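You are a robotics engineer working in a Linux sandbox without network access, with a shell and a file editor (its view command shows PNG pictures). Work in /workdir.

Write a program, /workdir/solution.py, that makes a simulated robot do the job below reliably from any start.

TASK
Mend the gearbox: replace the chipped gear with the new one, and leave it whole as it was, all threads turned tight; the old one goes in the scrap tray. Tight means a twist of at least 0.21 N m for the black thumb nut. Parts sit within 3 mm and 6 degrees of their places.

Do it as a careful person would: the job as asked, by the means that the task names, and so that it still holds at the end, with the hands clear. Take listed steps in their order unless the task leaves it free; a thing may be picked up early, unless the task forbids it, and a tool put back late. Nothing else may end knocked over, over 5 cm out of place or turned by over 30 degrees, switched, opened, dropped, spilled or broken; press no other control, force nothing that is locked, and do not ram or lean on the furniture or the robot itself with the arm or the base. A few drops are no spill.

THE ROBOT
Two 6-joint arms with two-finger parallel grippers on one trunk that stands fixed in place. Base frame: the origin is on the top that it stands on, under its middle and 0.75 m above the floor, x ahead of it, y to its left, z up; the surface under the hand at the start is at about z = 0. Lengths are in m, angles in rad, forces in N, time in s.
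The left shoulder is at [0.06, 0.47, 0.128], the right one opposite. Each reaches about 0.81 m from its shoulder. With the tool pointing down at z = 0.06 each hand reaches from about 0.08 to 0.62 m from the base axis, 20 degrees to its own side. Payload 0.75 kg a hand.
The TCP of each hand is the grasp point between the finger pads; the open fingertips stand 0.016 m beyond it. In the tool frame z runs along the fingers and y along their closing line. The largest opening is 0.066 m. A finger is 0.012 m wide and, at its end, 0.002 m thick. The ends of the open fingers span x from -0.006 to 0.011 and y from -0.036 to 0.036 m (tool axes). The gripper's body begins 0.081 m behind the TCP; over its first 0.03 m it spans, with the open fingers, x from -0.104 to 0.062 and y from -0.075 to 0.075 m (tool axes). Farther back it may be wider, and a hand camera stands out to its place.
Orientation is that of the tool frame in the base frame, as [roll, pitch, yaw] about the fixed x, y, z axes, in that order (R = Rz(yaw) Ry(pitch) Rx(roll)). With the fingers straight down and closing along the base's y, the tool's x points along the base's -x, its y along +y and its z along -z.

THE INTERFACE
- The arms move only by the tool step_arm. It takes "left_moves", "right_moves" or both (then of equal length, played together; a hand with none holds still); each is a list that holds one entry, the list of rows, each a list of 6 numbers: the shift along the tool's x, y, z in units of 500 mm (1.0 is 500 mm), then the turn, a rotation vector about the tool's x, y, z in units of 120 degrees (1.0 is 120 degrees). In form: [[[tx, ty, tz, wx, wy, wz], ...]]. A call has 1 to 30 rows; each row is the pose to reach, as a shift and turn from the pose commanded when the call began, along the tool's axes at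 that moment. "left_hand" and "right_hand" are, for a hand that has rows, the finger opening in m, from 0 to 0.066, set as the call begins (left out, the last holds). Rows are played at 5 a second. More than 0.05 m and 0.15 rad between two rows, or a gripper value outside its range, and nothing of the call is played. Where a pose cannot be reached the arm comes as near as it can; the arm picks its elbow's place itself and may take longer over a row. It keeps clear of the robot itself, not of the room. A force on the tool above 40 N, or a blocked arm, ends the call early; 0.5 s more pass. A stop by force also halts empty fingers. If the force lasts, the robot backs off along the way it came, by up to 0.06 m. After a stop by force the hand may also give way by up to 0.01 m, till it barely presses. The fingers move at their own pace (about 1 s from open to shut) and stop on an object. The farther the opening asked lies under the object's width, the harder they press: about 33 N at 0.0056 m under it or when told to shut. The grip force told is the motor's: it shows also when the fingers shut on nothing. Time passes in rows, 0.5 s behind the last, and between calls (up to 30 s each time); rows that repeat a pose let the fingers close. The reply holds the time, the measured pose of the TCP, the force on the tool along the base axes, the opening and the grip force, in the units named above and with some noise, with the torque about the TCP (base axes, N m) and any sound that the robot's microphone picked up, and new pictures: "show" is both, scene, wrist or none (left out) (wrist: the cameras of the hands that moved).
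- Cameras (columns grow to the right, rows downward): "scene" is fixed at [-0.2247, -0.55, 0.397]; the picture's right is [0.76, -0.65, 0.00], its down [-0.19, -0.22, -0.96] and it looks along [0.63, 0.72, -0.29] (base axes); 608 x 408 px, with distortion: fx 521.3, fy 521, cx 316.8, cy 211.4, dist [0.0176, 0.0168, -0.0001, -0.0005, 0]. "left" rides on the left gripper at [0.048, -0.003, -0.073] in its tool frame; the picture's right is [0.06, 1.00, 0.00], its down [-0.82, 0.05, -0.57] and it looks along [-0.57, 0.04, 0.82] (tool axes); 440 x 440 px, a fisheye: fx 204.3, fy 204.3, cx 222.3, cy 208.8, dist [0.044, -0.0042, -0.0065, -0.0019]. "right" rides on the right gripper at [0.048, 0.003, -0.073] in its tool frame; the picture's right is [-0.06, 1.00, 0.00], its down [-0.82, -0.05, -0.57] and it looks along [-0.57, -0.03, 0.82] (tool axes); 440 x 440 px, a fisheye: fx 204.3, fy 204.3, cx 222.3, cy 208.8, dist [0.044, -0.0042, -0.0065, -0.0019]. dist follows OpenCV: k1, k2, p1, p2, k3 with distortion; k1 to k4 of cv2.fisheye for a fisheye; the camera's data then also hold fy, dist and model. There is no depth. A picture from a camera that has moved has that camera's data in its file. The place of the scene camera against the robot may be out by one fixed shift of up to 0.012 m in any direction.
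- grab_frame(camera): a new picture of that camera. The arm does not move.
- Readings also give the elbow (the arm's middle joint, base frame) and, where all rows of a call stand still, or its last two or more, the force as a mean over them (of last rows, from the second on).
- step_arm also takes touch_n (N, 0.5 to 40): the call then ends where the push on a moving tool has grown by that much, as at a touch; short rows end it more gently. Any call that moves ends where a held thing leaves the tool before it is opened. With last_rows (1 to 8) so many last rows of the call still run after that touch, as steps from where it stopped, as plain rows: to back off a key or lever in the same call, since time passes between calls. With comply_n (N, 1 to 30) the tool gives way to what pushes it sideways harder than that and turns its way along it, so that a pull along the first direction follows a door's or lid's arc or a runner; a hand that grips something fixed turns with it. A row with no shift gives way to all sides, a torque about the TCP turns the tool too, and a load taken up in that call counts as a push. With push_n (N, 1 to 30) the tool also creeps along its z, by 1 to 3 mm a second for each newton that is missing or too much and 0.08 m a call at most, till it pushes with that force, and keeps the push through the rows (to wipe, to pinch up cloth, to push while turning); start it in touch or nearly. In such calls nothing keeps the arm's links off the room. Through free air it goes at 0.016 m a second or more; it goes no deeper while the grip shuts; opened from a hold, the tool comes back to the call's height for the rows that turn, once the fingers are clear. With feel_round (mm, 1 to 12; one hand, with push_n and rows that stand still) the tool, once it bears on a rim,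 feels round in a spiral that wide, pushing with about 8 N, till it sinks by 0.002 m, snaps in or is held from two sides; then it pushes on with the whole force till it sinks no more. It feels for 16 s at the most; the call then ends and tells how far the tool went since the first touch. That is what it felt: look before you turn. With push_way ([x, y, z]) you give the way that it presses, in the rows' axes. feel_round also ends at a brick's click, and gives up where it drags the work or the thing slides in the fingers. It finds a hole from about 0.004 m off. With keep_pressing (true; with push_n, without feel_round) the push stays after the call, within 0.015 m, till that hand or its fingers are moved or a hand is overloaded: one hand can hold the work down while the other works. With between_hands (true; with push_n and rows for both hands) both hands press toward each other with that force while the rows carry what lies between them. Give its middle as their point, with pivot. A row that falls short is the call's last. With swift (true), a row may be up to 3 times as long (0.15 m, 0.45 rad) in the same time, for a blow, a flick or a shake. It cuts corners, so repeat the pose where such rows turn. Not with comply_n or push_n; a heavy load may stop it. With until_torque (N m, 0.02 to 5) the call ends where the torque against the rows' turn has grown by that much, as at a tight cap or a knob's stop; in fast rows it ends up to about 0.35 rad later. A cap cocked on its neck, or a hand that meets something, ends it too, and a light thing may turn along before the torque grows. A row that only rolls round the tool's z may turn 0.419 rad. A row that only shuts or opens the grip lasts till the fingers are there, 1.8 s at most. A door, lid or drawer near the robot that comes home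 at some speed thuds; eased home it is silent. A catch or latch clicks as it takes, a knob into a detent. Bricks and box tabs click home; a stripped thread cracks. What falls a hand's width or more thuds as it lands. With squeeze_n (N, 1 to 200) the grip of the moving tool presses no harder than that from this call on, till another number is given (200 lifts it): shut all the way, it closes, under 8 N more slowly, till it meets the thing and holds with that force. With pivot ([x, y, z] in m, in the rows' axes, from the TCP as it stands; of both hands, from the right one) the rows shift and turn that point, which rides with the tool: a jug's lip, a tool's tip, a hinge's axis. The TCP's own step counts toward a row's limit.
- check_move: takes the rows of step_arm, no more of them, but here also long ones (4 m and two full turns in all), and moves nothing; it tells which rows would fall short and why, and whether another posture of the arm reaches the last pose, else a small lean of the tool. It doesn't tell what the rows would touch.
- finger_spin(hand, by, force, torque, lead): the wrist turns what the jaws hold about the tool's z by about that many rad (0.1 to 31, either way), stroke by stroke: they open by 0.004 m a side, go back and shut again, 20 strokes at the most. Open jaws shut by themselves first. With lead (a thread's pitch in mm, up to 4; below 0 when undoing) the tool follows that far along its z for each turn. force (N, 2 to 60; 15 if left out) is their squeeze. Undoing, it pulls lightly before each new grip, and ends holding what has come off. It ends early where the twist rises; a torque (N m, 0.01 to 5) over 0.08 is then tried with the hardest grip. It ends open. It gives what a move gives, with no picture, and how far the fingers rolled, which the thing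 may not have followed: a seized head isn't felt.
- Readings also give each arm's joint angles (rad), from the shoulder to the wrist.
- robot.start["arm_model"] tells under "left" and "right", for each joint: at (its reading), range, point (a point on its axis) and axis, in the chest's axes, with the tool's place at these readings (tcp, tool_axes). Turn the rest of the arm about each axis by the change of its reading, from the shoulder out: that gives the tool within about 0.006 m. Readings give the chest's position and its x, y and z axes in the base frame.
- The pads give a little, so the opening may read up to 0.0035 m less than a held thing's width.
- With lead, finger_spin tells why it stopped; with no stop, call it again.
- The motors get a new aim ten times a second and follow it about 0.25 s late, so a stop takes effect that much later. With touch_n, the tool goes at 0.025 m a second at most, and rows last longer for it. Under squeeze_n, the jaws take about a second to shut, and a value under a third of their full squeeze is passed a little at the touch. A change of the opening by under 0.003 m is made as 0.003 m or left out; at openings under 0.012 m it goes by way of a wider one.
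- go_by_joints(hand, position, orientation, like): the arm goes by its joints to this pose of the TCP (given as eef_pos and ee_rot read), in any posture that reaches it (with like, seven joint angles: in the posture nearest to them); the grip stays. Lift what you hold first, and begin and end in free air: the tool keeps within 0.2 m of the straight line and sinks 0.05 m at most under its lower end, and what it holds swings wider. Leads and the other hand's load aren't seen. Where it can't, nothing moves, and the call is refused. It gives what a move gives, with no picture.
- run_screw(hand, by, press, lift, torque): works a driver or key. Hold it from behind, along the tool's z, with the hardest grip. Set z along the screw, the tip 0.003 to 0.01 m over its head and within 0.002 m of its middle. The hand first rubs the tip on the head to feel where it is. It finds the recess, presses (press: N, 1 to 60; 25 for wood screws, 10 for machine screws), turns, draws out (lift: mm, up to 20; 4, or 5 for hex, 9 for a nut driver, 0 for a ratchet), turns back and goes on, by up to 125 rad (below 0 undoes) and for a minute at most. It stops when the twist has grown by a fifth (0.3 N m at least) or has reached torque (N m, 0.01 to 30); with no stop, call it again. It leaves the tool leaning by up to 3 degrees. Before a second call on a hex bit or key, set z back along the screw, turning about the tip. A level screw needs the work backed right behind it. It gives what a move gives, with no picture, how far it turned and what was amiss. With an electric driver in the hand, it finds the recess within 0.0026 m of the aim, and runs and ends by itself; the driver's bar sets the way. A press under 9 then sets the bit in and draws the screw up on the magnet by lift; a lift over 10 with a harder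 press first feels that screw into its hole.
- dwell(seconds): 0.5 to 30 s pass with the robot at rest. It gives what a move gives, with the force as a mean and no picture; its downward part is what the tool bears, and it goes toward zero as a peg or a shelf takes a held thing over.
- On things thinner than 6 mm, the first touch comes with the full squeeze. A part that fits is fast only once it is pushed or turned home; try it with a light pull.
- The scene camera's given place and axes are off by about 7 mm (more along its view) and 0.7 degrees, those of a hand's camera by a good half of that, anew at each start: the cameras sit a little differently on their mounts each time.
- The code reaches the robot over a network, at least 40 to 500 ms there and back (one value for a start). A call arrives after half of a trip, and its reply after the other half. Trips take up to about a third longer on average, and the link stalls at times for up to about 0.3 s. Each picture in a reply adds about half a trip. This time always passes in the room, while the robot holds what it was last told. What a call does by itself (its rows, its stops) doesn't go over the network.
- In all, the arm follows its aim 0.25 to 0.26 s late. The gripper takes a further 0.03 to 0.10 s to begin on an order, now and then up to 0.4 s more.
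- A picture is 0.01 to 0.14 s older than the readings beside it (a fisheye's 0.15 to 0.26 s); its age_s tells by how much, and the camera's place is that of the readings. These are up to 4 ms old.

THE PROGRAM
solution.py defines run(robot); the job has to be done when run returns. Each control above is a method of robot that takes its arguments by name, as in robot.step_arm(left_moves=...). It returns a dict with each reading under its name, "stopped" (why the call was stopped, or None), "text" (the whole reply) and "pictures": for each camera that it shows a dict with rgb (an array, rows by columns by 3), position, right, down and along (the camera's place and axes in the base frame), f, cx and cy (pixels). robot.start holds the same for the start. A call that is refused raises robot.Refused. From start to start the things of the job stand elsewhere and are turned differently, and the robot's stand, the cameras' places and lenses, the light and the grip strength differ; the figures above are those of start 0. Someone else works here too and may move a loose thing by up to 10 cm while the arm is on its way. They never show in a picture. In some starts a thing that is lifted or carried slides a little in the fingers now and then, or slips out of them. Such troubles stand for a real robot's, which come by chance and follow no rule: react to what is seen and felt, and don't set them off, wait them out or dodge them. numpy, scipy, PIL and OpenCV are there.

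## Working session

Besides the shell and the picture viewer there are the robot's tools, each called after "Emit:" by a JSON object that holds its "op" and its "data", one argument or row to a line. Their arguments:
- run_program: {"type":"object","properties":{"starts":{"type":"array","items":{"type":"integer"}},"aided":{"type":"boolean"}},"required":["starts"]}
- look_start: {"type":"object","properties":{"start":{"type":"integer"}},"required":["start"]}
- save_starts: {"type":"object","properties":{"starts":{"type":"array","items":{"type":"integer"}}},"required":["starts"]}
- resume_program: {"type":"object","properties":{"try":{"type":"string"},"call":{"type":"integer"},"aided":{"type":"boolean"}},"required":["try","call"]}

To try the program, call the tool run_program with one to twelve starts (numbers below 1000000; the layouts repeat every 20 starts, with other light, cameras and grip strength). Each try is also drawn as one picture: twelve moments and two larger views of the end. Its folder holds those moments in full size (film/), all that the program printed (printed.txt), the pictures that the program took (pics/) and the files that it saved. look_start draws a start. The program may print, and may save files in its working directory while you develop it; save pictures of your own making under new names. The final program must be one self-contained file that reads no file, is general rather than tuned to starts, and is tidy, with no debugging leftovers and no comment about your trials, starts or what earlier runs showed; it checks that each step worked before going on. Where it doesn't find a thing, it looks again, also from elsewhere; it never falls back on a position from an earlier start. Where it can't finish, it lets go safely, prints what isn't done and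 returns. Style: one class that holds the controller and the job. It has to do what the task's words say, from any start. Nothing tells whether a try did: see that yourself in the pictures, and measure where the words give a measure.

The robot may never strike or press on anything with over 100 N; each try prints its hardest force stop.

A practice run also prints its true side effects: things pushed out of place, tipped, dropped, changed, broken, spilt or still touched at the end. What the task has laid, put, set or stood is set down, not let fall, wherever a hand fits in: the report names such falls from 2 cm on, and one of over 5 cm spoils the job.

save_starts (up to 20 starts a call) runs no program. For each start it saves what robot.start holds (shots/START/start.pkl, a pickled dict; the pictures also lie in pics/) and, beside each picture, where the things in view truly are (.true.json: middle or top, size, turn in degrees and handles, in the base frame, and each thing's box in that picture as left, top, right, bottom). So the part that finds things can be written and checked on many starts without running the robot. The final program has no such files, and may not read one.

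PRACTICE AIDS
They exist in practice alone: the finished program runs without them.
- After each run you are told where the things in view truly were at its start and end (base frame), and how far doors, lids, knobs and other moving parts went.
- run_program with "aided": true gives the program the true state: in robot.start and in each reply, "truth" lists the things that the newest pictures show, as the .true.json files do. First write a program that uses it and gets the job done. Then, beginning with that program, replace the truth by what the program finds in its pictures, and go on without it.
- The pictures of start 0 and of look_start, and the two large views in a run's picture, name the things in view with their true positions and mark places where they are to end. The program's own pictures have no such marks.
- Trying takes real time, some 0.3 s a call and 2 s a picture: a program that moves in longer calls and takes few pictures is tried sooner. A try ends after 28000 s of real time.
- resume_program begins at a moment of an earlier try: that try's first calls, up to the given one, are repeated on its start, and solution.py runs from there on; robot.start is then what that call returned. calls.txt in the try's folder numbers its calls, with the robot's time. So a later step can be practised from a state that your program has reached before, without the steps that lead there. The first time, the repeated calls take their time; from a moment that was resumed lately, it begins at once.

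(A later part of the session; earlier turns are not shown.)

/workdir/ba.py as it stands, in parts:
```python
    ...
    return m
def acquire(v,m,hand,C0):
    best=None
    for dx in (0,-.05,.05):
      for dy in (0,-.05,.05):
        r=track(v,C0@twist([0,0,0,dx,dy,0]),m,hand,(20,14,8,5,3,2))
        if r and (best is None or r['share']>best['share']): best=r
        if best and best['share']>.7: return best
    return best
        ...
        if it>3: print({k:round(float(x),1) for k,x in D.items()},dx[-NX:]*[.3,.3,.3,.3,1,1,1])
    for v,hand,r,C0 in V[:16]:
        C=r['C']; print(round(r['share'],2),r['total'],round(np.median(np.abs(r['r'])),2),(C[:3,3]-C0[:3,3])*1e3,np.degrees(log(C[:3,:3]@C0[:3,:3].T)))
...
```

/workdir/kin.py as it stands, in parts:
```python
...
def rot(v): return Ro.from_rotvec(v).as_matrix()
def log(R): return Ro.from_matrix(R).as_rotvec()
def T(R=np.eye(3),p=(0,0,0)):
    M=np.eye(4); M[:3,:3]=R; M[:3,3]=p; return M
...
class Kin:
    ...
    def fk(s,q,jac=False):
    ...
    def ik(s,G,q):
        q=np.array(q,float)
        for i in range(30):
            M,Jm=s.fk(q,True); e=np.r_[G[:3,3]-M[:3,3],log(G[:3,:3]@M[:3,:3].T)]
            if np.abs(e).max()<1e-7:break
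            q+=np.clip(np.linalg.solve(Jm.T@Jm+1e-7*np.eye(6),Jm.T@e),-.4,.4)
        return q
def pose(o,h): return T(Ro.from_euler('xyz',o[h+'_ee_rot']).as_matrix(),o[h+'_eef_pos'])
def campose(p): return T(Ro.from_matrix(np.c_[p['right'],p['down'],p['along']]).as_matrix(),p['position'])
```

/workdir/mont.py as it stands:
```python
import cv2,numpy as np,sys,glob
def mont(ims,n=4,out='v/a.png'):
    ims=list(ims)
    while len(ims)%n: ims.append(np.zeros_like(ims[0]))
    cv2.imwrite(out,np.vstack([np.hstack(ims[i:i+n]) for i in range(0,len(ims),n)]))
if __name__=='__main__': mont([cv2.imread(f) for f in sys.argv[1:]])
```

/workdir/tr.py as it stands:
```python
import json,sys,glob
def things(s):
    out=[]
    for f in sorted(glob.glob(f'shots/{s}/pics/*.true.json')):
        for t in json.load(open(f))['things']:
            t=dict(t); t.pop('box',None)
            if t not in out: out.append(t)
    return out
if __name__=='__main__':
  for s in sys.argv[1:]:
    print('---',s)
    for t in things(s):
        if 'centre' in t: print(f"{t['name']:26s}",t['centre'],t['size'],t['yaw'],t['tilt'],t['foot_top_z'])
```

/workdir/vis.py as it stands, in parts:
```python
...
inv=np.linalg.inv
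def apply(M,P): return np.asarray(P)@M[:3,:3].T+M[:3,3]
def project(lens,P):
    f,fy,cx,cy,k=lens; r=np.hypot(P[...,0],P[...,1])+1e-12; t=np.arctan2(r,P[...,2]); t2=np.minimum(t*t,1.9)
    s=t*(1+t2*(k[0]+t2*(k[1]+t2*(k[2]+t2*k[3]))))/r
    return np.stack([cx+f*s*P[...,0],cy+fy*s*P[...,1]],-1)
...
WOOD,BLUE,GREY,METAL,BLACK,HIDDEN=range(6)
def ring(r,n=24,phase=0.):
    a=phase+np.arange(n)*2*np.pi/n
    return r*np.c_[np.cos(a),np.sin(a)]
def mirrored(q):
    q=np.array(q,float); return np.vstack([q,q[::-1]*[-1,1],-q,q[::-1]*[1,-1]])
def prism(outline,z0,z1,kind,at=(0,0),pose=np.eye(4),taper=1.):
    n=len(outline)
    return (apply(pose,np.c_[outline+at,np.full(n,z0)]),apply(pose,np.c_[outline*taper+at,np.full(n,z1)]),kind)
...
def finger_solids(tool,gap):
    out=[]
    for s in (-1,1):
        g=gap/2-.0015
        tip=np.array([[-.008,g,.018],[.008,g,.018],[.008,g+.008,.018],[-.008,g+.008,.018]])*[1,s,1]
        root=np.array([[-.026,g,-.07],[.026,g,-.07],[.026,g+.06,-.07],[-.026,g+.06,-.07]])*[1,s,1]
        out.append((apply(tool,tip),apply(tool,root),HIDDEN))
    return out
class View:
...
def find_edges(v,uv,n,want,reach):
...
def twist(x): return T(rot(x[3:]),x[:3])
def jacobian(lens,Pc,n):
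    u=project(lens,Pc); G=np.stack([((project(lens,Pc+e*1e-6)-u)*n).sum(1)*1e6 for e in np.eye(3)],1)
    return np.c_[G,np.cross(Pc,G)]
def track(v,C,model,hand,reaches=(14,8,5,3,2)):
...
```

View /workdir/v/a.png

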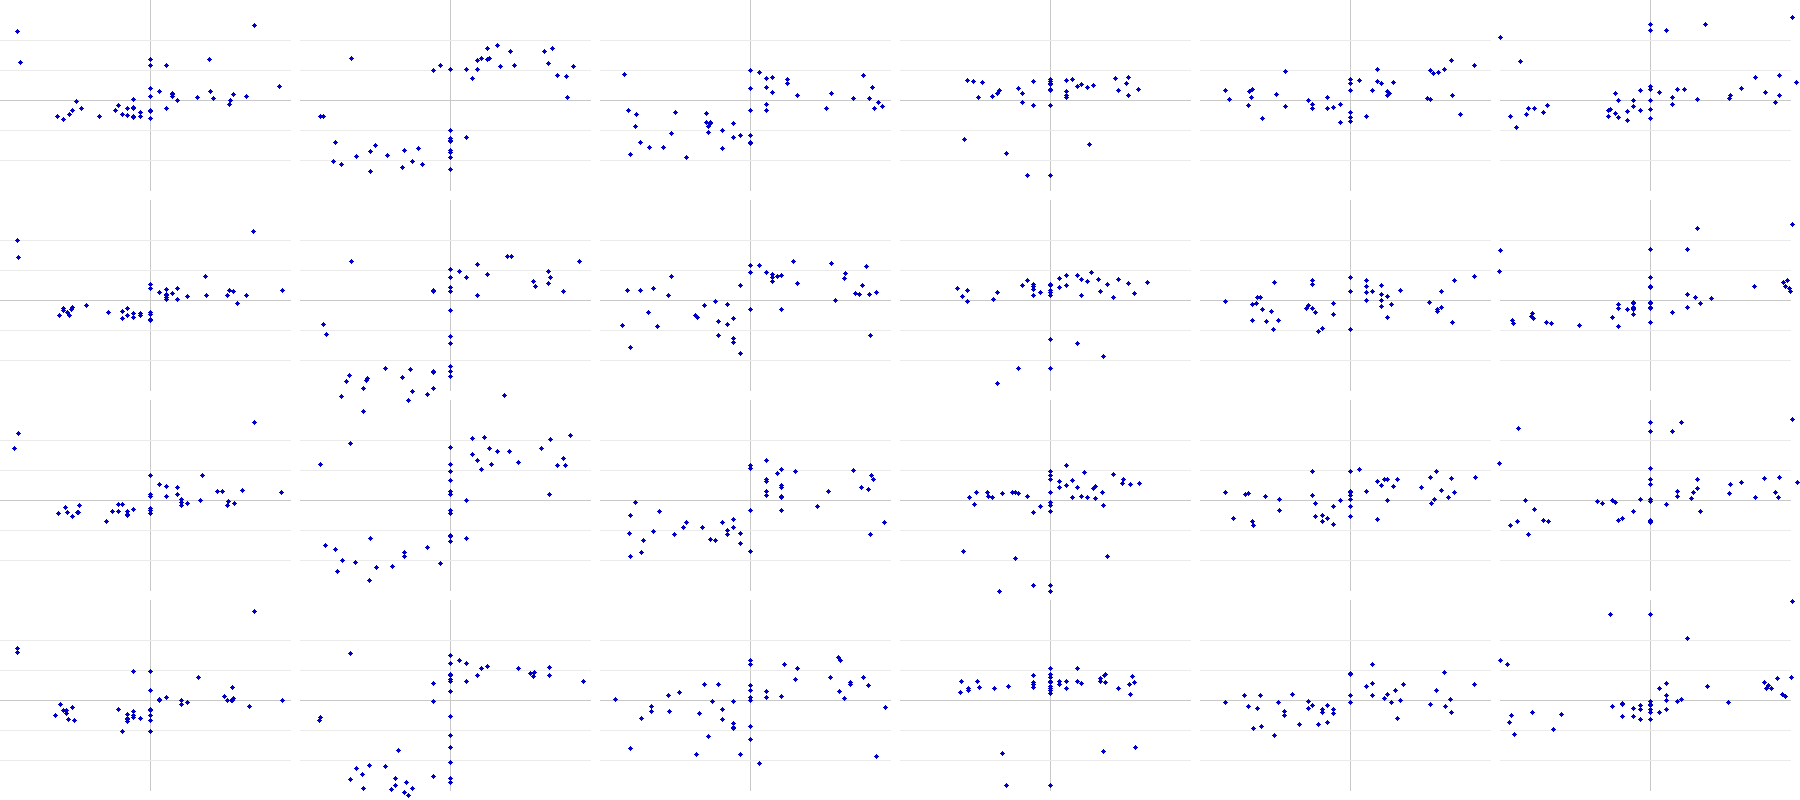

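```bash
cd /workdir; python3 - <<'E'
s=open('ba.py').read()
a=s.index('D=dict'); b=s.index('def acquire')
s=s[:a]+'''D=dict(bx=64,b0=1,hx=45.8,hy=49.5,ex=20,ey=109,hx2=49.6,hy2=54.3,ex2=20,hz=31.5,orad=6.9,oz=15,py=45.3,ax=15,nr=13.6,n0=117.2,nz=125.4,px=23,ay=108,bz=10,by=134,pz=111)
def rounded(P,c):
    out=[]
    for a,p,b in zip(np.roll(P,1,0),P,np.roll(P,-1,0)):
        out+=[p+(a-p)*c/np.linalg.norm(a-p),p+(b-p)*c/np.linalg.norm(b-p)]
    return np.array(out)
def model(D):
    d={k:v/1e3 for k,v in D.items()}; globals().update(d); ox=.05; oy=.12; pz=.111
    m=[prism(mirrored([[bx,by]]),b0,bz,BLUE),prism(rounded(np.array([[hx,hy],[ex,ey],[-ex,ey],[-hx,hy],[-hx2,-hy2],[-ex2,-ey],[ex2,-ey],[hx2,-hy2]]),.003),bz,hz,GREY)]
    m+=[prism(ring(orad,12),bz,oz,GREY,c) for c in mirrored([[ox,oy]])]
    m+=[prism(rounded(mirrored([[px,py]]),.004),.101,pz,METAL),prism(rounded(mirrored([[ax,ay]]),.004),.101,pz,METAL)]
    for s in (-1,1):
        m+=[prism(ring(nr,32),n0,nz,BLACK,(0,s*.092)),prism(ring(.011,8),hz,.101,HIDDEN,(0,s*.092)),prism(ring(.031,12),hz,.09,HIDDEN,(0,s*.022))]
    return m
'''+s[b:]
a=s.index("    data=[]"); b=s.index("    keys=")
s=s[:a]+'''    V=[];META=[]
    for run in (9,12,2,8):
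        L=pickle.load(open(f'runs/003_start{run}/log.pkl','rb')); g=[t for t in things(run) if t['name']=='end plate'][0]['centre']; g[2]=0
        for i,(n,a,o) in enumerate(L):
            if n=='grab_frame':
                h=a['camera']; v=View(o['pictures'][h]); hand=finger_solids(inv(v.read)@pose(L[i-1][2],h),.06); C0=T(p=-np.array(g))@v.read
                r=acquire(v,model(D),hand,C0)
                if r and r['share']>.6: V.append([v,hand,r,C0]); META.append((run,h,i,g))
                else: print('fail',run,h,i,r and r['share'])
'''+s[b:]
a=s.index("    for v,hand,r,C0 in V[:16]")
s=s[:a]+"    pickle.dump([(m,e[2]['C'],e[2]['H'],e[2]['share']) for m,e in zip(META,V)],open('pnp.pkl','wb'))\n"
open('ba.py','w').write(s)
E
python3 ba.py
cat > a3.py <<'E'
from vis import *; import pickle
from scipy.optimize import least_squares
np.set_printoptions(precision=2,suppress=True,linewidth=200)
R=pickle.load(open('pnp.pkl','rb'))
X0={'left':T(rot([-.4903,-.4611,1.4605]),[.048,-.0028,-.0732]),'right':T(rot([-.4693,-.4975,1.574]),[.048,.0028,-.0735])}
for run in (9,12,2,8):
  L=pickle.load(open(f'runs/003_start{run}/log.pkl','rb'))
  for h in ('left','right'):
    k=Kin(L[0][2]['arm_model'][h],np.array([0,0,.128])); S={}; b=np.zeros(6); qp=k.at
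    for i,(n,a,o) in enumerate(L):
        if 'clock' in o:
            q=np.array(o[h+'_joint angles'])[J]; b=np.clip(b+(q-qp)/.004,-1,1); qp=q; M=pose(o,h)
        elif h in o['pictures']: S[i]=(q,k.ik(M,q),k.ik(campose(o['pictures'][h])@inv(X0[h]),q),b)
    D=[(S[m[2]],C,H,m[3]) for m,C,H,sh in R if m[0]==run and m[1]==h]
    def err(x,src):
        E=[]
        for s,C,H,g in D:
            q=s[src] if src<3 else (s[0]+s[1])/2; M,Jm=k.fk(q,True)
            P=T(p=-np.array(g))@k.fk(q+x[:6]+x[12:18]*s[3]+x[18:24]*Jm[2])@twist(x[6:12])@X0[h]; d=inv(P)@C
            E.append((np.r_[d[:3,3],log(d[:3,:3])],P))
        return E
    for src,bl in ((0,0),(1,0),(2,0),(3,0),(3,1)):
        sig=np.r_[[.02]*6,[.003]*3,[.006]*3,[.004*bl+1e-7]*6,[.02]*6]
        Wt=[np.linalg.cholesky(inv(inv(d[2])*.8**2+np.diag([.0003]*3+[.001]*3)**2)).T for d in D]
        f=least_squares(lambda x:np.r_[np.concatenate([w@e[0] for w,e in zip(Wt,err(x*sig,src))]),x],np.zeros(24),max_nfev=5); x=f.x*sig
        E=err(x,src); tip=apply(inv(X0[h]),[0,0,.016]); te=np.array([apply(e[1],tip)-apply(d[1],tip) for e,d in zip(E,D)])
        print(run,h,src,bl,len(D),round(f.cost),'tip',te.std(0)*1e3,'rot',np.std([e[0][3:] for e in E],0)*1e3)
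    print('    ',np.round(x*1e3,1).reshape(4,6).tolist())
E
python3 a3.py
```

```text
{'bx': 65.4, 'b0': -0.5, 'hx': 46.8, 'hy': 50.0, 'ex': 20.7, 'ey': 110.2, 'hx2': 50.5, 'hy2': 55.0, 'ex2': 20.5, 'hz': 31.7, 'orad': 7.6, 'oz': 15.2, 'py': 45.1, 'ax': 15.2, 'nr': 13.5, 'n0': 117.1, 'nz': 125.5, 'px': 23.2, 'ay': 107.9, 'bz': 10.5, 'by': 135.0, 'pz': 111.0} [-0.56 -0.5  -0.06  0.13  0.48  0.14  0.8 ]
{'bx': 65.4, 'b0': -0.5, 'hx': 46.8, 'hy': 50.0, 'ex': 20.7, 'ey': 110.2, 'hx2': 50.5, 'hy2': 55.0, 'ex2': 20.5, 'hz': 31.7, 'orad': 7.6, 'oz': 15.3, 'py': 45.1, 'ax': 15.2, 'nr': 13.5, 'n0': 117.1, 'nz': 125.5, 'px': 23.2, 'ay': 107.9, 'bz': 10.6, 'by': 135.0, 'pz': 111.0} [-0.57 -0.5  -0.06  0.13  0.48  0.12  0.8 ]
9 left 0 0 24 136 tip [0.73 0.7  0.8 ] rot [3.33 3.08 2.32]
9 left 1 0 24 132 tip [0.67 0.68 0.8 ] rot [3.49 3.37 2.33]
9 left 2 0 24 125 tip [0.69 0.73 0.76] rot [3.36 3.08 2.24]
9 left 3 0 24 128 tip [0.69 0.68 0.79] rot [3.38 3.2  2.29]
9 left 3 1 24 118 tip [0.65 0.68 0.73] rot [3.36 3.09 2.38]
     [[-13.4, -16.5, 4.5, 42.2, 5.9, 7.6], [-1.4, -3.7, 3.4, -4.8, 1.3, -0.7], [0.3, 0.4, 0.9, -0.0, 0.5, 0.1], [0.0, -18.3, -2.6, 3.9, 9.2, 0.0]]
9 right 0 0 24 189 tip [0.83 0.74 1.05] rot [3.87 3.73 3.29]
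9 right 1 0 24 186 tip [0.8  0.71 1.06] rot [3.96 3.87 3.18]
9 right 2 0 24 195 tip [0.8  0.74 1.11] rot [4.02 3.9  3.13]
9 right 3 0 24 180 tip [0.8  0.72 1.05] rot [3.9  3.78 3.21]
9 right 3 1 24 170 tip [0.85 0.7  1.03] rot [3.92 3.66 3.08]
     [[-19.0, 18.4, -13.6, 17.0, 41.6, -44.4], [0.5, 1.2, -5.2, -5.0, -7.3, -4.0], [0.4, -0.1, 0.7, 0.8, 0.3, 0.2], [-0.0, 13.1, 4.7, 13.5, 4.9, 0.0]]
12 left 0 0 24 206 tip [1.07 0.7  0.81] rot [4.74 3.72 2.72]
12 left 1 0 24 180 tip [1.01 0.66 0.78] rot [4.92 3.49 2.6 ]
12 left 2 0 24 196 tip [1.02 0.67 0.82] rot [4.94 3.63 2.72]
12 left 3 0 24 186 tip [1.04 0.67 0.78] rot [4.82 3.56 2.63]
12 left 3 1 24 173 tip [1.   0.7  0.74] rot [4.74 3.45 2.62]
     [[20.0, -5.5, -0.5, -30.0, -18.8, -32.9], [4.3, -2.4, 0.6, 2.8, -1.0, 3.0], [0.2, -0.2, 0.6, -0.7, -0.5, -0.0], [-0.0, -7.7, 3.6, 7.1, 13.0, 0.0]]
12 right 0 0 24 162 tip [0.7  0.64 1.08] rot [4.52 3.35 2.24]
12 right 1 0 24 137 tip [0.61 0.67 0.97] rot [4.24 3.03 2.58]
12 right 2 0 24 142 tip [0.64 0.68 1.02] rot [4.26 3.21 2.48]
12 right 3 0 24 140 tip [0.64 0.64 1.02] rot [4.36 3.16 2.36]
12 right 3 1 24 134 tip [0.66 0.62 0.99] rot [4.32 3.09 2.32]
     [[-5.1, -1.5, -4.7, 15.4, 5.0, 50.1], [0.6, -2.9, -3.0, -3.0, 1.9, 4.5], [0.2, -0.7, -0.5, 0.4, -0.0, -0.1], [0.0, 0.8, -8.6, -11.0, 20.1, -0.0]]
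2 left 0 0 24 145 tip [0.7  0.66 0.83] rot [4.53 2.89 2.02]
2 left 1 0 24 115 tip [0.61 0.73 0.73] rot [4.54 2.65 1.71]
2 left 2 0 24 121 tip [0.64 0.69 0.8 ] rot [4.5  2.66 1.72]
2 left 3 0 24 120 tip [0.64 0.68 0.77] rot [4.49 2.73 1.81]
2 left 3 1 24 119 tip [0.66 0.68 0.76] rot [4.5  2.67 1.77]
     [[-5.5, -11.7, 1.3, 22.6, 1.9, 26.1], [-4.3, -5.3, 1.1, 0.7, -0.3, -2.4], [-0.0, 0.1, -0.1, -0.3, -0.1, 0.0], [-0.0, -10.8, -1.3, 2.0, 4.1, 0.0]]
2 right 0 0 24 157 tip [0.7  0.64 0.99] rot [3.99 2.51 1.67]
2 right 1 0 24 120 tip [0.58 0.57 0.9 ] rot [4.4  2.4  1.34]
2 right 2 0 24 124 tip [0.55 0.58 0.9 ] rot [4.13 2.44 1.33]
2 right 3 0 24 128 tip [0.62 0.6  0.92] rot [4.17 2.41 1.42]
2 right 3 1 24 124 tip [0.63 0.58 0.92] rot [4.19 2.4  1.41]
     [[17.2, 1.2, 8.4, -9.4, -29.1, -30.5], [-3.7, -3.7, 1.2, -6.9, 2.5, -2.7], [0.3, -0.0, -0.4, 0.2, 0.2, -0.2], [-0.0, 13.1, 3.5, -20.0, 5.2, 0.0]]
8 left 0 0 24 285 tip [1.18 0.88 1.15] rot [5.29 4.   3.73]
8 left 1 0 24 293 tip [1.24 0.92 1.12] rot [5.78 4.19 3.5 ]
8 left 2 0 24 273 tip [1.22 0.87 1.09] rot [5.59 3.92 3.37]
8 left 3 0 24 281 tip [1.2  0.9  1.12] rot [5.51 4.07 3.6 ]
8 left 3 1 24 271 tip [1.17 0.93 1.11] rot [5.34 4.06 3.56]
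     [[17.0, 10.4, -6.6, -46.3, -11.7, -11.5], [-0.7, -1.9, -0.4, -3.0, 1.1, 1.0], [-0.2, 0.3, 0.9, -0.4, -0.2, 0.3], [-0.0, 5.3, -35.2, 20.4, 22.4, -0.0]]
8 right 0 0 24 181 tip [0.5  0.88 1.  ] rot [3.86 3.02 2.  ]
8 right 1 0 24 197 tip [0.51 0.92 1.05] rot [3.94 3.05 1.92]
8 right 2 0 24 198 tip [0.61 0.88 1.07] rot [3.8  2.92 1.9 ]
8 right 3 0 24 183 tip [0.49 0.89 1.01] rot [3.88 2.99 1.94]
8 right 3 1 24 175 tip [0.56 0.85 0.97] rot [3.88 2.99 1.7 ]
     [[13.7, -6.3, 7.1, 0.4, -23.1, -4.5], [-1.9, 1.1, 3.1, -5.6, 3.0, -0.4], [0.4, 0.6, 0.8, 0.1, 0.5, 0.2], [-0.0, -2.1, 12.8, 5.3, 3.2, 0.0]]
```

```bash
cd /workdir; cat > a4.py <<'E'
from ba import *
import os
X0={'left':T(rot([-.4903,-.4611,1.4605]),[.048,-.0028,-.0732]),'right':T(rot([-.4693,-.4975,1.574]),[.048,.0028,-.0735])}
keys=[k for k in D if k!='pz']
def lin(v,r,m,dm):
    Pc=apply(inv(r['C']),r['P']); A=jacobian(v.lens,Pc,r['n']); B=np.zeros((len(Pc),len(keys)))
    for i in set(r['own']):
        sel=np.nonzero(r['own']==i)[0]; X=np.vstack(m[i][:2]); n=len(X)//2; k=np.arange(n)
        ia=np.r_[k,k+n,k]; ib=np.r_[(k+1)%n,(k+1)%n+n,k+n]; E=X[ib]-X[ia]; Q=r['P'][sel][:,None]-X[ia]
        t=np.clip((Q*E).sum(2)/(E*E).sum(1),0,1); j=np.linalg.norm(Q-t[...,None]*E,axis=2).argmin(1); t=t[np.arange(len(j)),j][:,None]
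        for c in range(len(keys)):
            dX=(np.vstack(dm[c][i][:2])-X)*100; dP=dX[ia[j]]*(1-t)+dX[ib[j]]*t
            B[sel,c]=((dP@r['C'][:3,:3])*A[sel,:3]).sum(1)
    kd=np.array([x[2] for x in m])[r['own']]; rad=((r['seen']-v.lens[2:4])*r['n']).sum(1)/204; rr=np.linalg.norm(r['seen']-v.lens[2:4],axis=1)/204
    return A,B,np.c_[kd==BLUE,kd==GREY,kd==METAL,kd==BLACK,r['n'],rad,rad*rr**2,r['n']*(kd!=BLACK)[:,None],rad*(kd==BLUE)]
if not os.path.exists('lin.pkl'):
  R=pickle.load(open('pnp.pkl','rb')); m=model(D); dm=[model({**D,k:D[k]+.01}) for k in keys]; G=[]
  for run in (9,12,2,8):
    L=pickle.load(open(f'runs/003_start{run}/log.pkl','rb'))
    for h in ('left','right'):
      k=Kin(L[0][2]['arm_model'][h],np.array([0,0,.128])); P=[]
      for me,C,H,sh in R:
        if me[:2]!=(run,h): continue
        i=me[2]; o=L[i-1][2]; q=np.array(o[h+'_joint angles'])[J]; q=(q+k.ik(pose(o,h),q))/2
        v=View(L[i][2]['pictures'][h]); r=track(v,C,m,finger_solids(inv(X0[h]),.06),(3,2.5)); w=(1/(1+(r['r']/.5)**2))**.5
        P.append((q,T(p=me[3])@r['C'],[x*w[:,None] for x in lin(v,r,m,dm)],r['r']*w))
      G.append((run,h,k,P))
  pickle.dump(G,open('lin.pkl','wb'))
G=pickle.load(open('lin.pkl','rb'))
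def cam(k,h,q,x):
    _,Jm=k.fk(q,True); q=q+x[:6]+x[12:18]*Jm[2]+x[18:24]*np.sin(q)+x[24:30]*np.cos(q)+x[30:36]*np.sin(2*q)+x[36:42]*np.cos(2*q)
    M=np.eye(4)
    for j,(a,p,d) in enumerate(zip(k.ax,k.pt,q-k.at)):
        R=rot(a*d); M=M@T(p=p)@twist(x[42+6*j:48+6*j])@T(R,-R@p)
    return M@k.T0@twist(x[6:12])@X0[h]
def vec(d): return np.r_[d[:3,3],log(d[:3,:3])]
pre=[]
for run,h,k,P in G:
    f=least_squares(lambda x:np.r_[np.concatenate([vec(inv(cam(k,h,p[0],np.r_[x,np.zeros(66)]))@p[1])*([1e3]*3+[300]*3) for p in P]),x*50],np.zeros(12),max_nfev=4); x0=np.r_[f.x,np.zeros(66)]
    pp=[]
    for p in P:
        e=vec(inv(cam(k,h,p[0],x0))@p[1]); pp.append((e,np.array([(vec(inv(cam(k,h,p[0],x0+d*1e-6))@p[1])-e)*1e6 for d in np.eye(78)]).T))
    pre.append((x0,pp))
def solve(s1,s2,poe,intr,slack=1,show=False):
    sig=np.r_[[.02]*6,[.003]*3,[.006]*3,[.02]*6,[s1]*12,[s2]*12,([poe*.2]*3+[poe]*3)*6,[.5]*4,intr]+1e-9; nk=len(sig); nd=len(keys); N=nd+nk*8
    S=np.zeros((N,N)); b=np.zeros(N); S[:nd,:nd]=np.eye(nd); keep=[]; c0=0; sl=np.array([.0003]*3+[.001]*3)*slack; ld=0
    for g,((run,h,k,P),(x0,pp)) in enumerate(zip(G,pre)):
        ix=np.r_[np.arange(nd),nd+g*nk+np.arange(nk)]; S[ix[nd:],ix[nd:]]+=1; b[ix[nd:nd+12]]-=x0[:12]/sig[:12]
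        for (q,C,(A,B,E),r),(e,K) in zip(P,pp):
            W=1/.6; M=np.c_[B,np.c_[A@K,E]*sig]*W; y=(r-A@e)*W; A_=A*sl*W; Hi=inv(A_.T@A_+np.eye(6)); U=A_.T@M; u=A_.T@y; ld-=np.linalg.slogdet(Hi)[1]
            S[np.ix_(ix,ix)]+=M.T@M-U.T@Hi@U; b[ix]+=M.T@y-U.T@Hi@u; c0+=y@y-u@Hi@u; keep.append((ix,M,y,A*W,h))
    x=np.linalg.solve(S,b); res=np.array([np.linalg.lstsq(A,y-M@x[ix],rcond=None)[0] for ix,M,y,A,h in keep]); tip=apply(inv(X0['left']),[0,0,.016])
    print((s1,s2,poe,intr,slack),'chi2',round(c0-b@x),'evid',round(c0-b@x+ld+np.linalg.slogdet(S)[1]),'tip',(res[:,:3]+np.cross(res[:,3:],tip)).std(0)*1e3,res[:,3:].std(0)*1e3)
    if show:
        print({k:round(float(D[k]+d),1) for k,d in zip(keys,x)})
        for g in range(8): print((x[nd+g*nk:nd+(g+1)*nk]*sig)[-11:],(x[nd+g*nk:nd+(g+1)*nk]*sig)[12:18]*1e3)
Z=[0]*7;I=[2,2,2,1,.5,.5,.5]
if __name__=='__main__':
  solve(0,0,0,Z); solve(0,0,0,[2,2,2,0,0,0,0]); solve(0,0,0,[0,0,0,0,.5,.5,.5]);solve(0,0,0,I); solve(.01,0,0,I); solve(.01,.005,0,I); solve(0,0,.005,I); solve(.01,.005,.005,I,.5); solve(.01,.005,.005,I,2); solve(.01,.005,.005,I,show=True)
E
time python3 a4.py
```

```text
(0, 0, 0, [0, 0, 0, 0, 0, 0, 0], 1) chi2 7449 evid 10524 tip [0.38 0.37 0.47] [2.03 1.4  1.19]
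(0, 0, 0, [2, 2, 2, 0, 0, 0, 0], 1) chi2 7377 evid 10552 tip [0.38 0.36 0.47] [1.93 1.43 1.14]
(0, 0, 0, [0, 0, 0, 0, 0.5, 0.5, 0.5], 1) chi2 7386 evid 10567 tip [0.38 0.36 0.46] [2.01 1.41 1.2 ]
(0, 0, 0, [2, 2, 2, 1, 0.5, 0.5, 0.5], 1) chi2 7283 evid 10595 tip [0.38 0.35 0.46] [1.92 1.41 1.15]
(0.01, 0, 0, [2, 2, 2, 1, 0.5, 0.5, 0.5], 1) chi2 7132 evid 10642 tip [0.32 0.36 0.42] [1.9  1.39 1.11]
(0.01, 0.005, 0, [2, 2, 2, 1, 0.5, 0.5, 0.5], 1) chi2 7106 evid 10693 tip [0.31 0.36 0.42] [1.9  1.4  1.06]
(0, 0, 0.005, [2, 2, 2, 1, 0.5, 0.5, 0.5], 1) chi2 6833 evid 10317 tip [0.21 0.26 0.35] [1.62 1.24 0.97]
(0.01, 0.005, 0.005, [2, 2, 2, 1, 0.5, 0.5, 0.5], 0.5) chi2 7254 evid 10313 tip [0.19 0.24 0.31] [1.6  1.19 0.82]
(0.01, 0.005, 0.005, [2, 2, 2, 1, 0.5, 0.5, 0.5], 2) chi2 6372 evid 11057 tip [0.23 0.29 0.36] [1.65 1.23 0.95]
(0.01, 0.005, 0.005, [2, 2, 2, 1, 0.5, 0.5, 0.5], 1) chi2 6738 evid 10471 tip [0.21 0.26 0.33] [1.59 1.19 0.88]
{'bx': 65.0, 'b0': 0.9, 'hx': 46.4, 'hy': 50.0, 'ex': 20.5, 'ey': 109.7, 'hx2': 50.2, 'hy2': 54.7, 'ex2': 20.3, 'hz': 31.6, 'orad': 7.3, 'oz': 15.2, 'py': 45.2, 'ax': 15.1, 'nr': 13.6, 'n0': 117.4, 'nz': 125.4, 'px': 23.2, 'ay': 107.9, 'bz': 10.4, 'by': 134.7}
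[-0.45 -0.45 -0.02  0.14 -0.06  0.41 -0.06  0.06 -0.06 -0.03  0.01] [  0.    -7.35 -10.46  -1.18   0.52   0.  ]
[-0.49 -0.38  0.    0.06  0.03  0.2   1.16 -0.24  0.03 -0.03 -0.19] [  0.    -2.48 -14.48   2.62  -5.66  -0.  ]
[-0.42 -0.45 -0.08  0.06  0.58  0.1   0.25  0.09 -0.15 -0.05 -0.11] [ 0.   -6.82 -5.25 -4.2   5.78  0.  ]
[-0.46 -0.39 -0.02  0.    0.02  0.06  0.62 -0.04  0.04 -0.01 -0.05] [ 0.    6.86 -1.29 -3.05 -4.39 -0.02]
[-0.45 -0.39 -0.03  0.03  0.58 -0.06  0.08  0.   -0.1   0.01 -0.07] [ 0.   -4.79 -3.75 -0.37  5.85  0.  ]
[-0.53 -0.37 -0.02 -0.    0.08 -0.46  1.34 -0.04 -0.14  0.09 -0.2 ] [ 0.   13.41  7.1  -0.68 -4.52  0.  ]
[-0.5  -0.35 -0.03  0.02  0.57  0.14  0.07  0.23 -0.17 -0.04 -0.08] [  0.    -1.04 -12.48  -4.32  -2.92  -0.  ]
[-0.49 -0.46 -0.06  0.1   0.04  0.89  0.6   0.03 -0.06 -0.14 -0.  ] [ 0.    2.09 -1.09  0.25 -0.64 -0.  ]
real	0m17.655s
user	0m18.532s
sys	0m0.343s
```

```bash
cd /workdir
python3 -c "
import cv2,numpy as np,pickle
from mont import mont
L=pickle.load(open('runs/003_start12/log.pkl','rb'))
P=[(i,h,o[h+'_finger_gap'],o['pictures'][h]['rgb']) for i,(n,a,o) in enumerate(L[:14]) if i and o['pictures'] for h in o['pictures']]
print([p[:3] for p in P])
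def c(im): return cv2.resize(((im[130:400,:,::-1]/255.)**.5*255).astype(np.uint8),None,fx=2,fy=2,interpolation=cv2.INTER_CUBIC)
mont([c(P[i][3]) for i in (4,6,7,1)],2)
"
```

```text
[(2, 'right', 0.0659), (3, 'right', 0.0449), (4, 'right', 0.025), (5, 'right', 0.0), (8, 'left', 0.0659), (9, 'left', 0.0449), (10, 'left', 0.025), (11, 'left', 0.0)]
```

View /workdir/v/a.png

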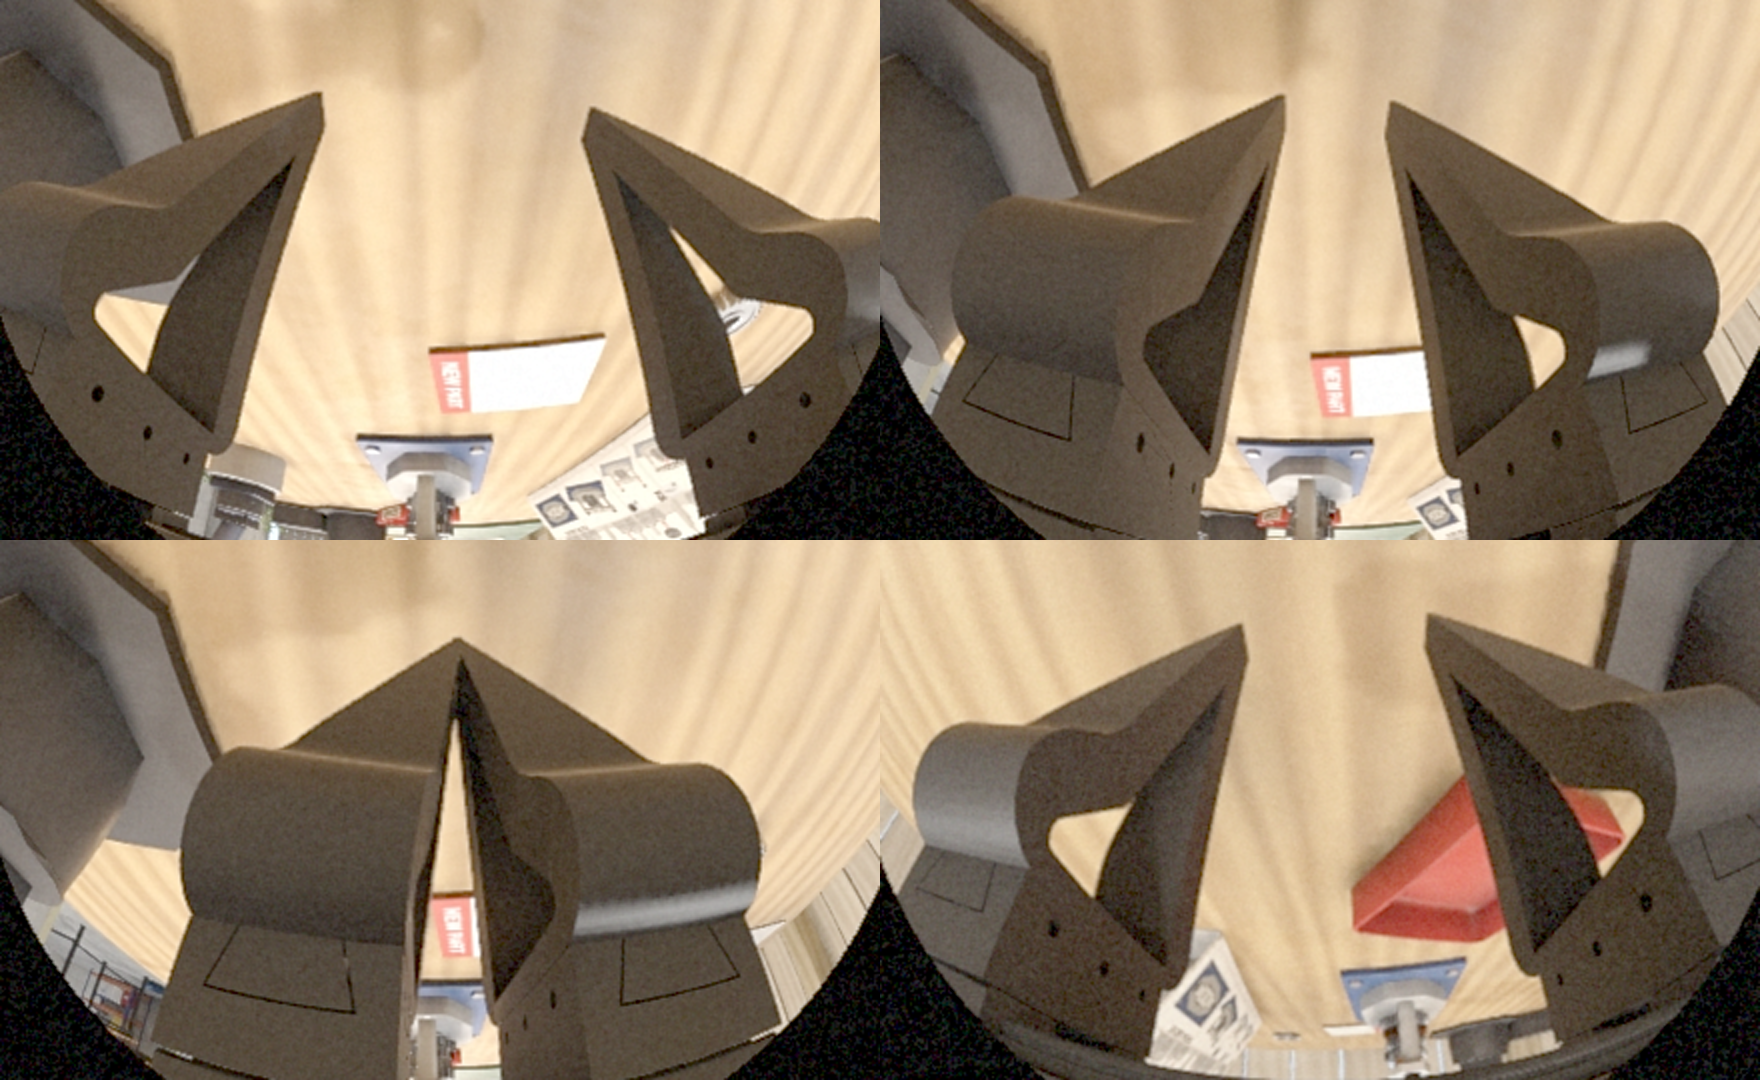

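```bash
cd /workdir; cat > a5.py <<'E'
from vis import *; import pickle
from scipy.optimize import least_squares
from scipy.sparse import lil_matrix
np.set_printoptions(precision=2,suppress=True,linewidth=200)
X0={'left':T(rot([-.4903,-.4611,1.4605]),[.048,-.0028,-.0732]),'right':T(rot([-.4693,-.4975,1.574]),[.048,.0028,-.0735])}
F=np.array([6,0,1.5,-6,0,-16,2,12,27.,16,16])
def pts(F,gap):
    xa,ya,yo,xb,yb,xc,yc,xd,yd,za,zb=F/1e3; P=[];E=[]
    for s in (-1,1):
        for a,b,n in (([xd,yd,-.03],[xa,yo,za],22),([xa,ya,za],[xb,yb,zb],6),([xb,yb,zb],[xc,yc,-.05],30)):
            a,b=[(np.array(p)+[0,gap/2,0])*[1,s,1] for p in (a,b)]; t=np.linspace(*((.03,.9) if n==22 else (.2,.85) if n==6 else (.04,1)),n)[:,None]
            P.append(a+(b-a)*t); E.append(np.tile((b-a)*s,(n,1)))
    return np.vstack(P),np.vstack(E)
def meas(v,X,gap,reach):
    P,E=pts(F,gap); uv=project(v.lens,apply(inv(X),P)); t=project(v.lens,apply(inv(X),P+E*1e-3))-uv; n=np.c_[-t[:,1],t[:,0]]; n/=np.linalg.norm(n,axis=1)[:,None]
    d,ok=find_edges(v,uv,n,np.tile([0,1.],(len(P),1)),reach); return uv+n*d[:,None],n,ok
G=[]
for run in (9,12,2,8):
    L=pickle.load(open(f'runs/003_start{run}/log.pkl','rb'))
    for h,ix in (('left',(8,9,10)),('right',(2,3,4))): G.append((h,[(View(L[i][2]['pictures'][h]),L[i][2][h+'_finger_gap']) for i in ix]))
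for s in range(20):
    o=pickle.load(open(f'shots/{s}/start.pkl','rb'))
    for h in X0: G.append((h,[(View(o['pictures'][h]),o[h+'_finger_gap'])]))
sig=np.r_[[.0025]*3,[.005]*3]; x=np.zeros((len(G),6))
def res(F,x,h,V,M): return np.r_[np.concatenate([((m[0]-project(v.lens,apply(inv(twist(x*sig)@X0[h]),pts(F,g)[0])))*m[1]).sum(1)*m[2] for (v,g),m in zip(V,M)])/.3,x]
for it in range(2):
  MM=[]
  for i,(h,V) in enumerate(G):
    for reach in (20,10,5,2.5)[3*it:]:
        M=[meas(v,twist(x[i]*sig)@X0[h],g,reach) for v,g in V]
        x[i]=least_squares(lambda x:res(F,x,h,V,M),x[i],loss='soft_l1',f_scale=2).x
    MM.append(M)
  for k in range(4):
    S=np.diag([.01]*9+[100,100]); b=np.zeros(11); keep=[]
    for i,(h,V) in enumerate(G):
        r=res(F,x[i],h,V,MM[i]); w=1/np.sqrt(1+(r/1.5)**2); w[-6:]=1
        A=np.array([(res(F,x[i]+d*1e-4,h,V,MM[i])-r)*1e4*w for d in np.eye(6)]).T; B=np.array([(res(F+d*1e-4,x[i],h,V,MM[i])-r)*1e4*w for d in np.eye(11)]).T
        Ai=np.linalg.pinv(A); B2=B-A@Ai@B; S+=B2.T@B2; b-=B2.T@(r*w); keep.append((Ai,B,r*w))
    d=np.linalg.solve(S,b); F+=d
    for i,(Ai,B,r) in enumerate(keep): x[i]-=Ai@(r+B@d)
  print(F,np.median(np.abs(np.concatenate([k[2] for k in keep])))*.3)
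print((x*sig*1e3)[:8]); print((x*sig*1e3)[[26,27,32,33,12,13,24,25]]); print((x*sig*1e3)[8::2].mean(0),(x*sig*1e3)[9::2].mean(0),(x*sig*1e3)[8:].std(0))
import a4
for x0,pp in a4.pre: print(x0[6:12]*1e3)
E
time python3 a5.py
```

```text
[  8.58  -0.08   2.51  -1.06  -0.03 -23.7    6.15  18.14  21.49  15.89  16.03] 0.11614697170877958
[  8.52   0.08   2.24  -1.03  -0.04 -25.29   6.74  17.74  21.98  15.97  15.75] 0.09798574718230792
[[-1.19 -3.59  4.06 -5.7   4.24 -1.79]
 [ 0.57  1.39 -2.56 -1.35 -3.5   1.18]
 [ 4.16 -2.9   1.72 -1.    1.68 -1.89]
 [ 0.69 -2.55 -1.42  2.29  2.46  4.55]
 [-4.12 -5.27  3.63 -0.74  1.56  5.32]
 [-3.85 -3.21  4.06  0.39  6.31  2.4 ]
 [-0.88 -1.95  3.78 -5.85  5.42 -1.06]
 [-1.63  1.56  1.97  1.06  3.72  1.62]]
[[-1.19 -3.6   4.   -6.13  2.56 -1.67]
 [ 0.61  1.36 -2.54 -2.34 -5.13 -0.67]
 [ 4.13 -2.89  1.69 -0.52  1.18 -1.4 ]
 [ 0.69 -2.56 -1.39  1.37  2.69  3.58]
 [-4.13 -5.25  3.62 -0.68 -0.33  6.18]
 [-3.8  -3.2   3.92 -0.14  6.13  2.08]
 [-0.9  -1.89  3.73 -3.6   2.48  1.3 ]
 [-1.69  1.57  2.04  1.02  3.06  1.35]]
[ 0.35 -1.1   0.21 -2.25 -1.12 -0.1 ] [-0.04  1.01  0.42 -0.09  0.07  6.14] [3.05 2.8  3.47 4.28 4.24 8.61]
[-1.31 -3.49  6.38 -1.18 -2.24 -0.33]
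[  0.02   1.61  -3.97  -3.32  -9.   -25.53]
[ 4.48 -2.63  1.62  3.32 -5.52 19.26]
[ 0.34 -2.33  1.69 -1.07 -0.78 26.18]
[ -4.16  -5.27   2.56   3.6   -4.95 -10.16]
[ -4.62  -3.03   9.1   -4.52   3.78 -16.89]
[-0.83 -1.94  2.68 -0.17 -1.72  7.58]
[-2.29  1.39  5.42 -3.36  1.96 -2.5 ]
real	0m17.079s
user	0m17.900s
sys	0m0.448s
```

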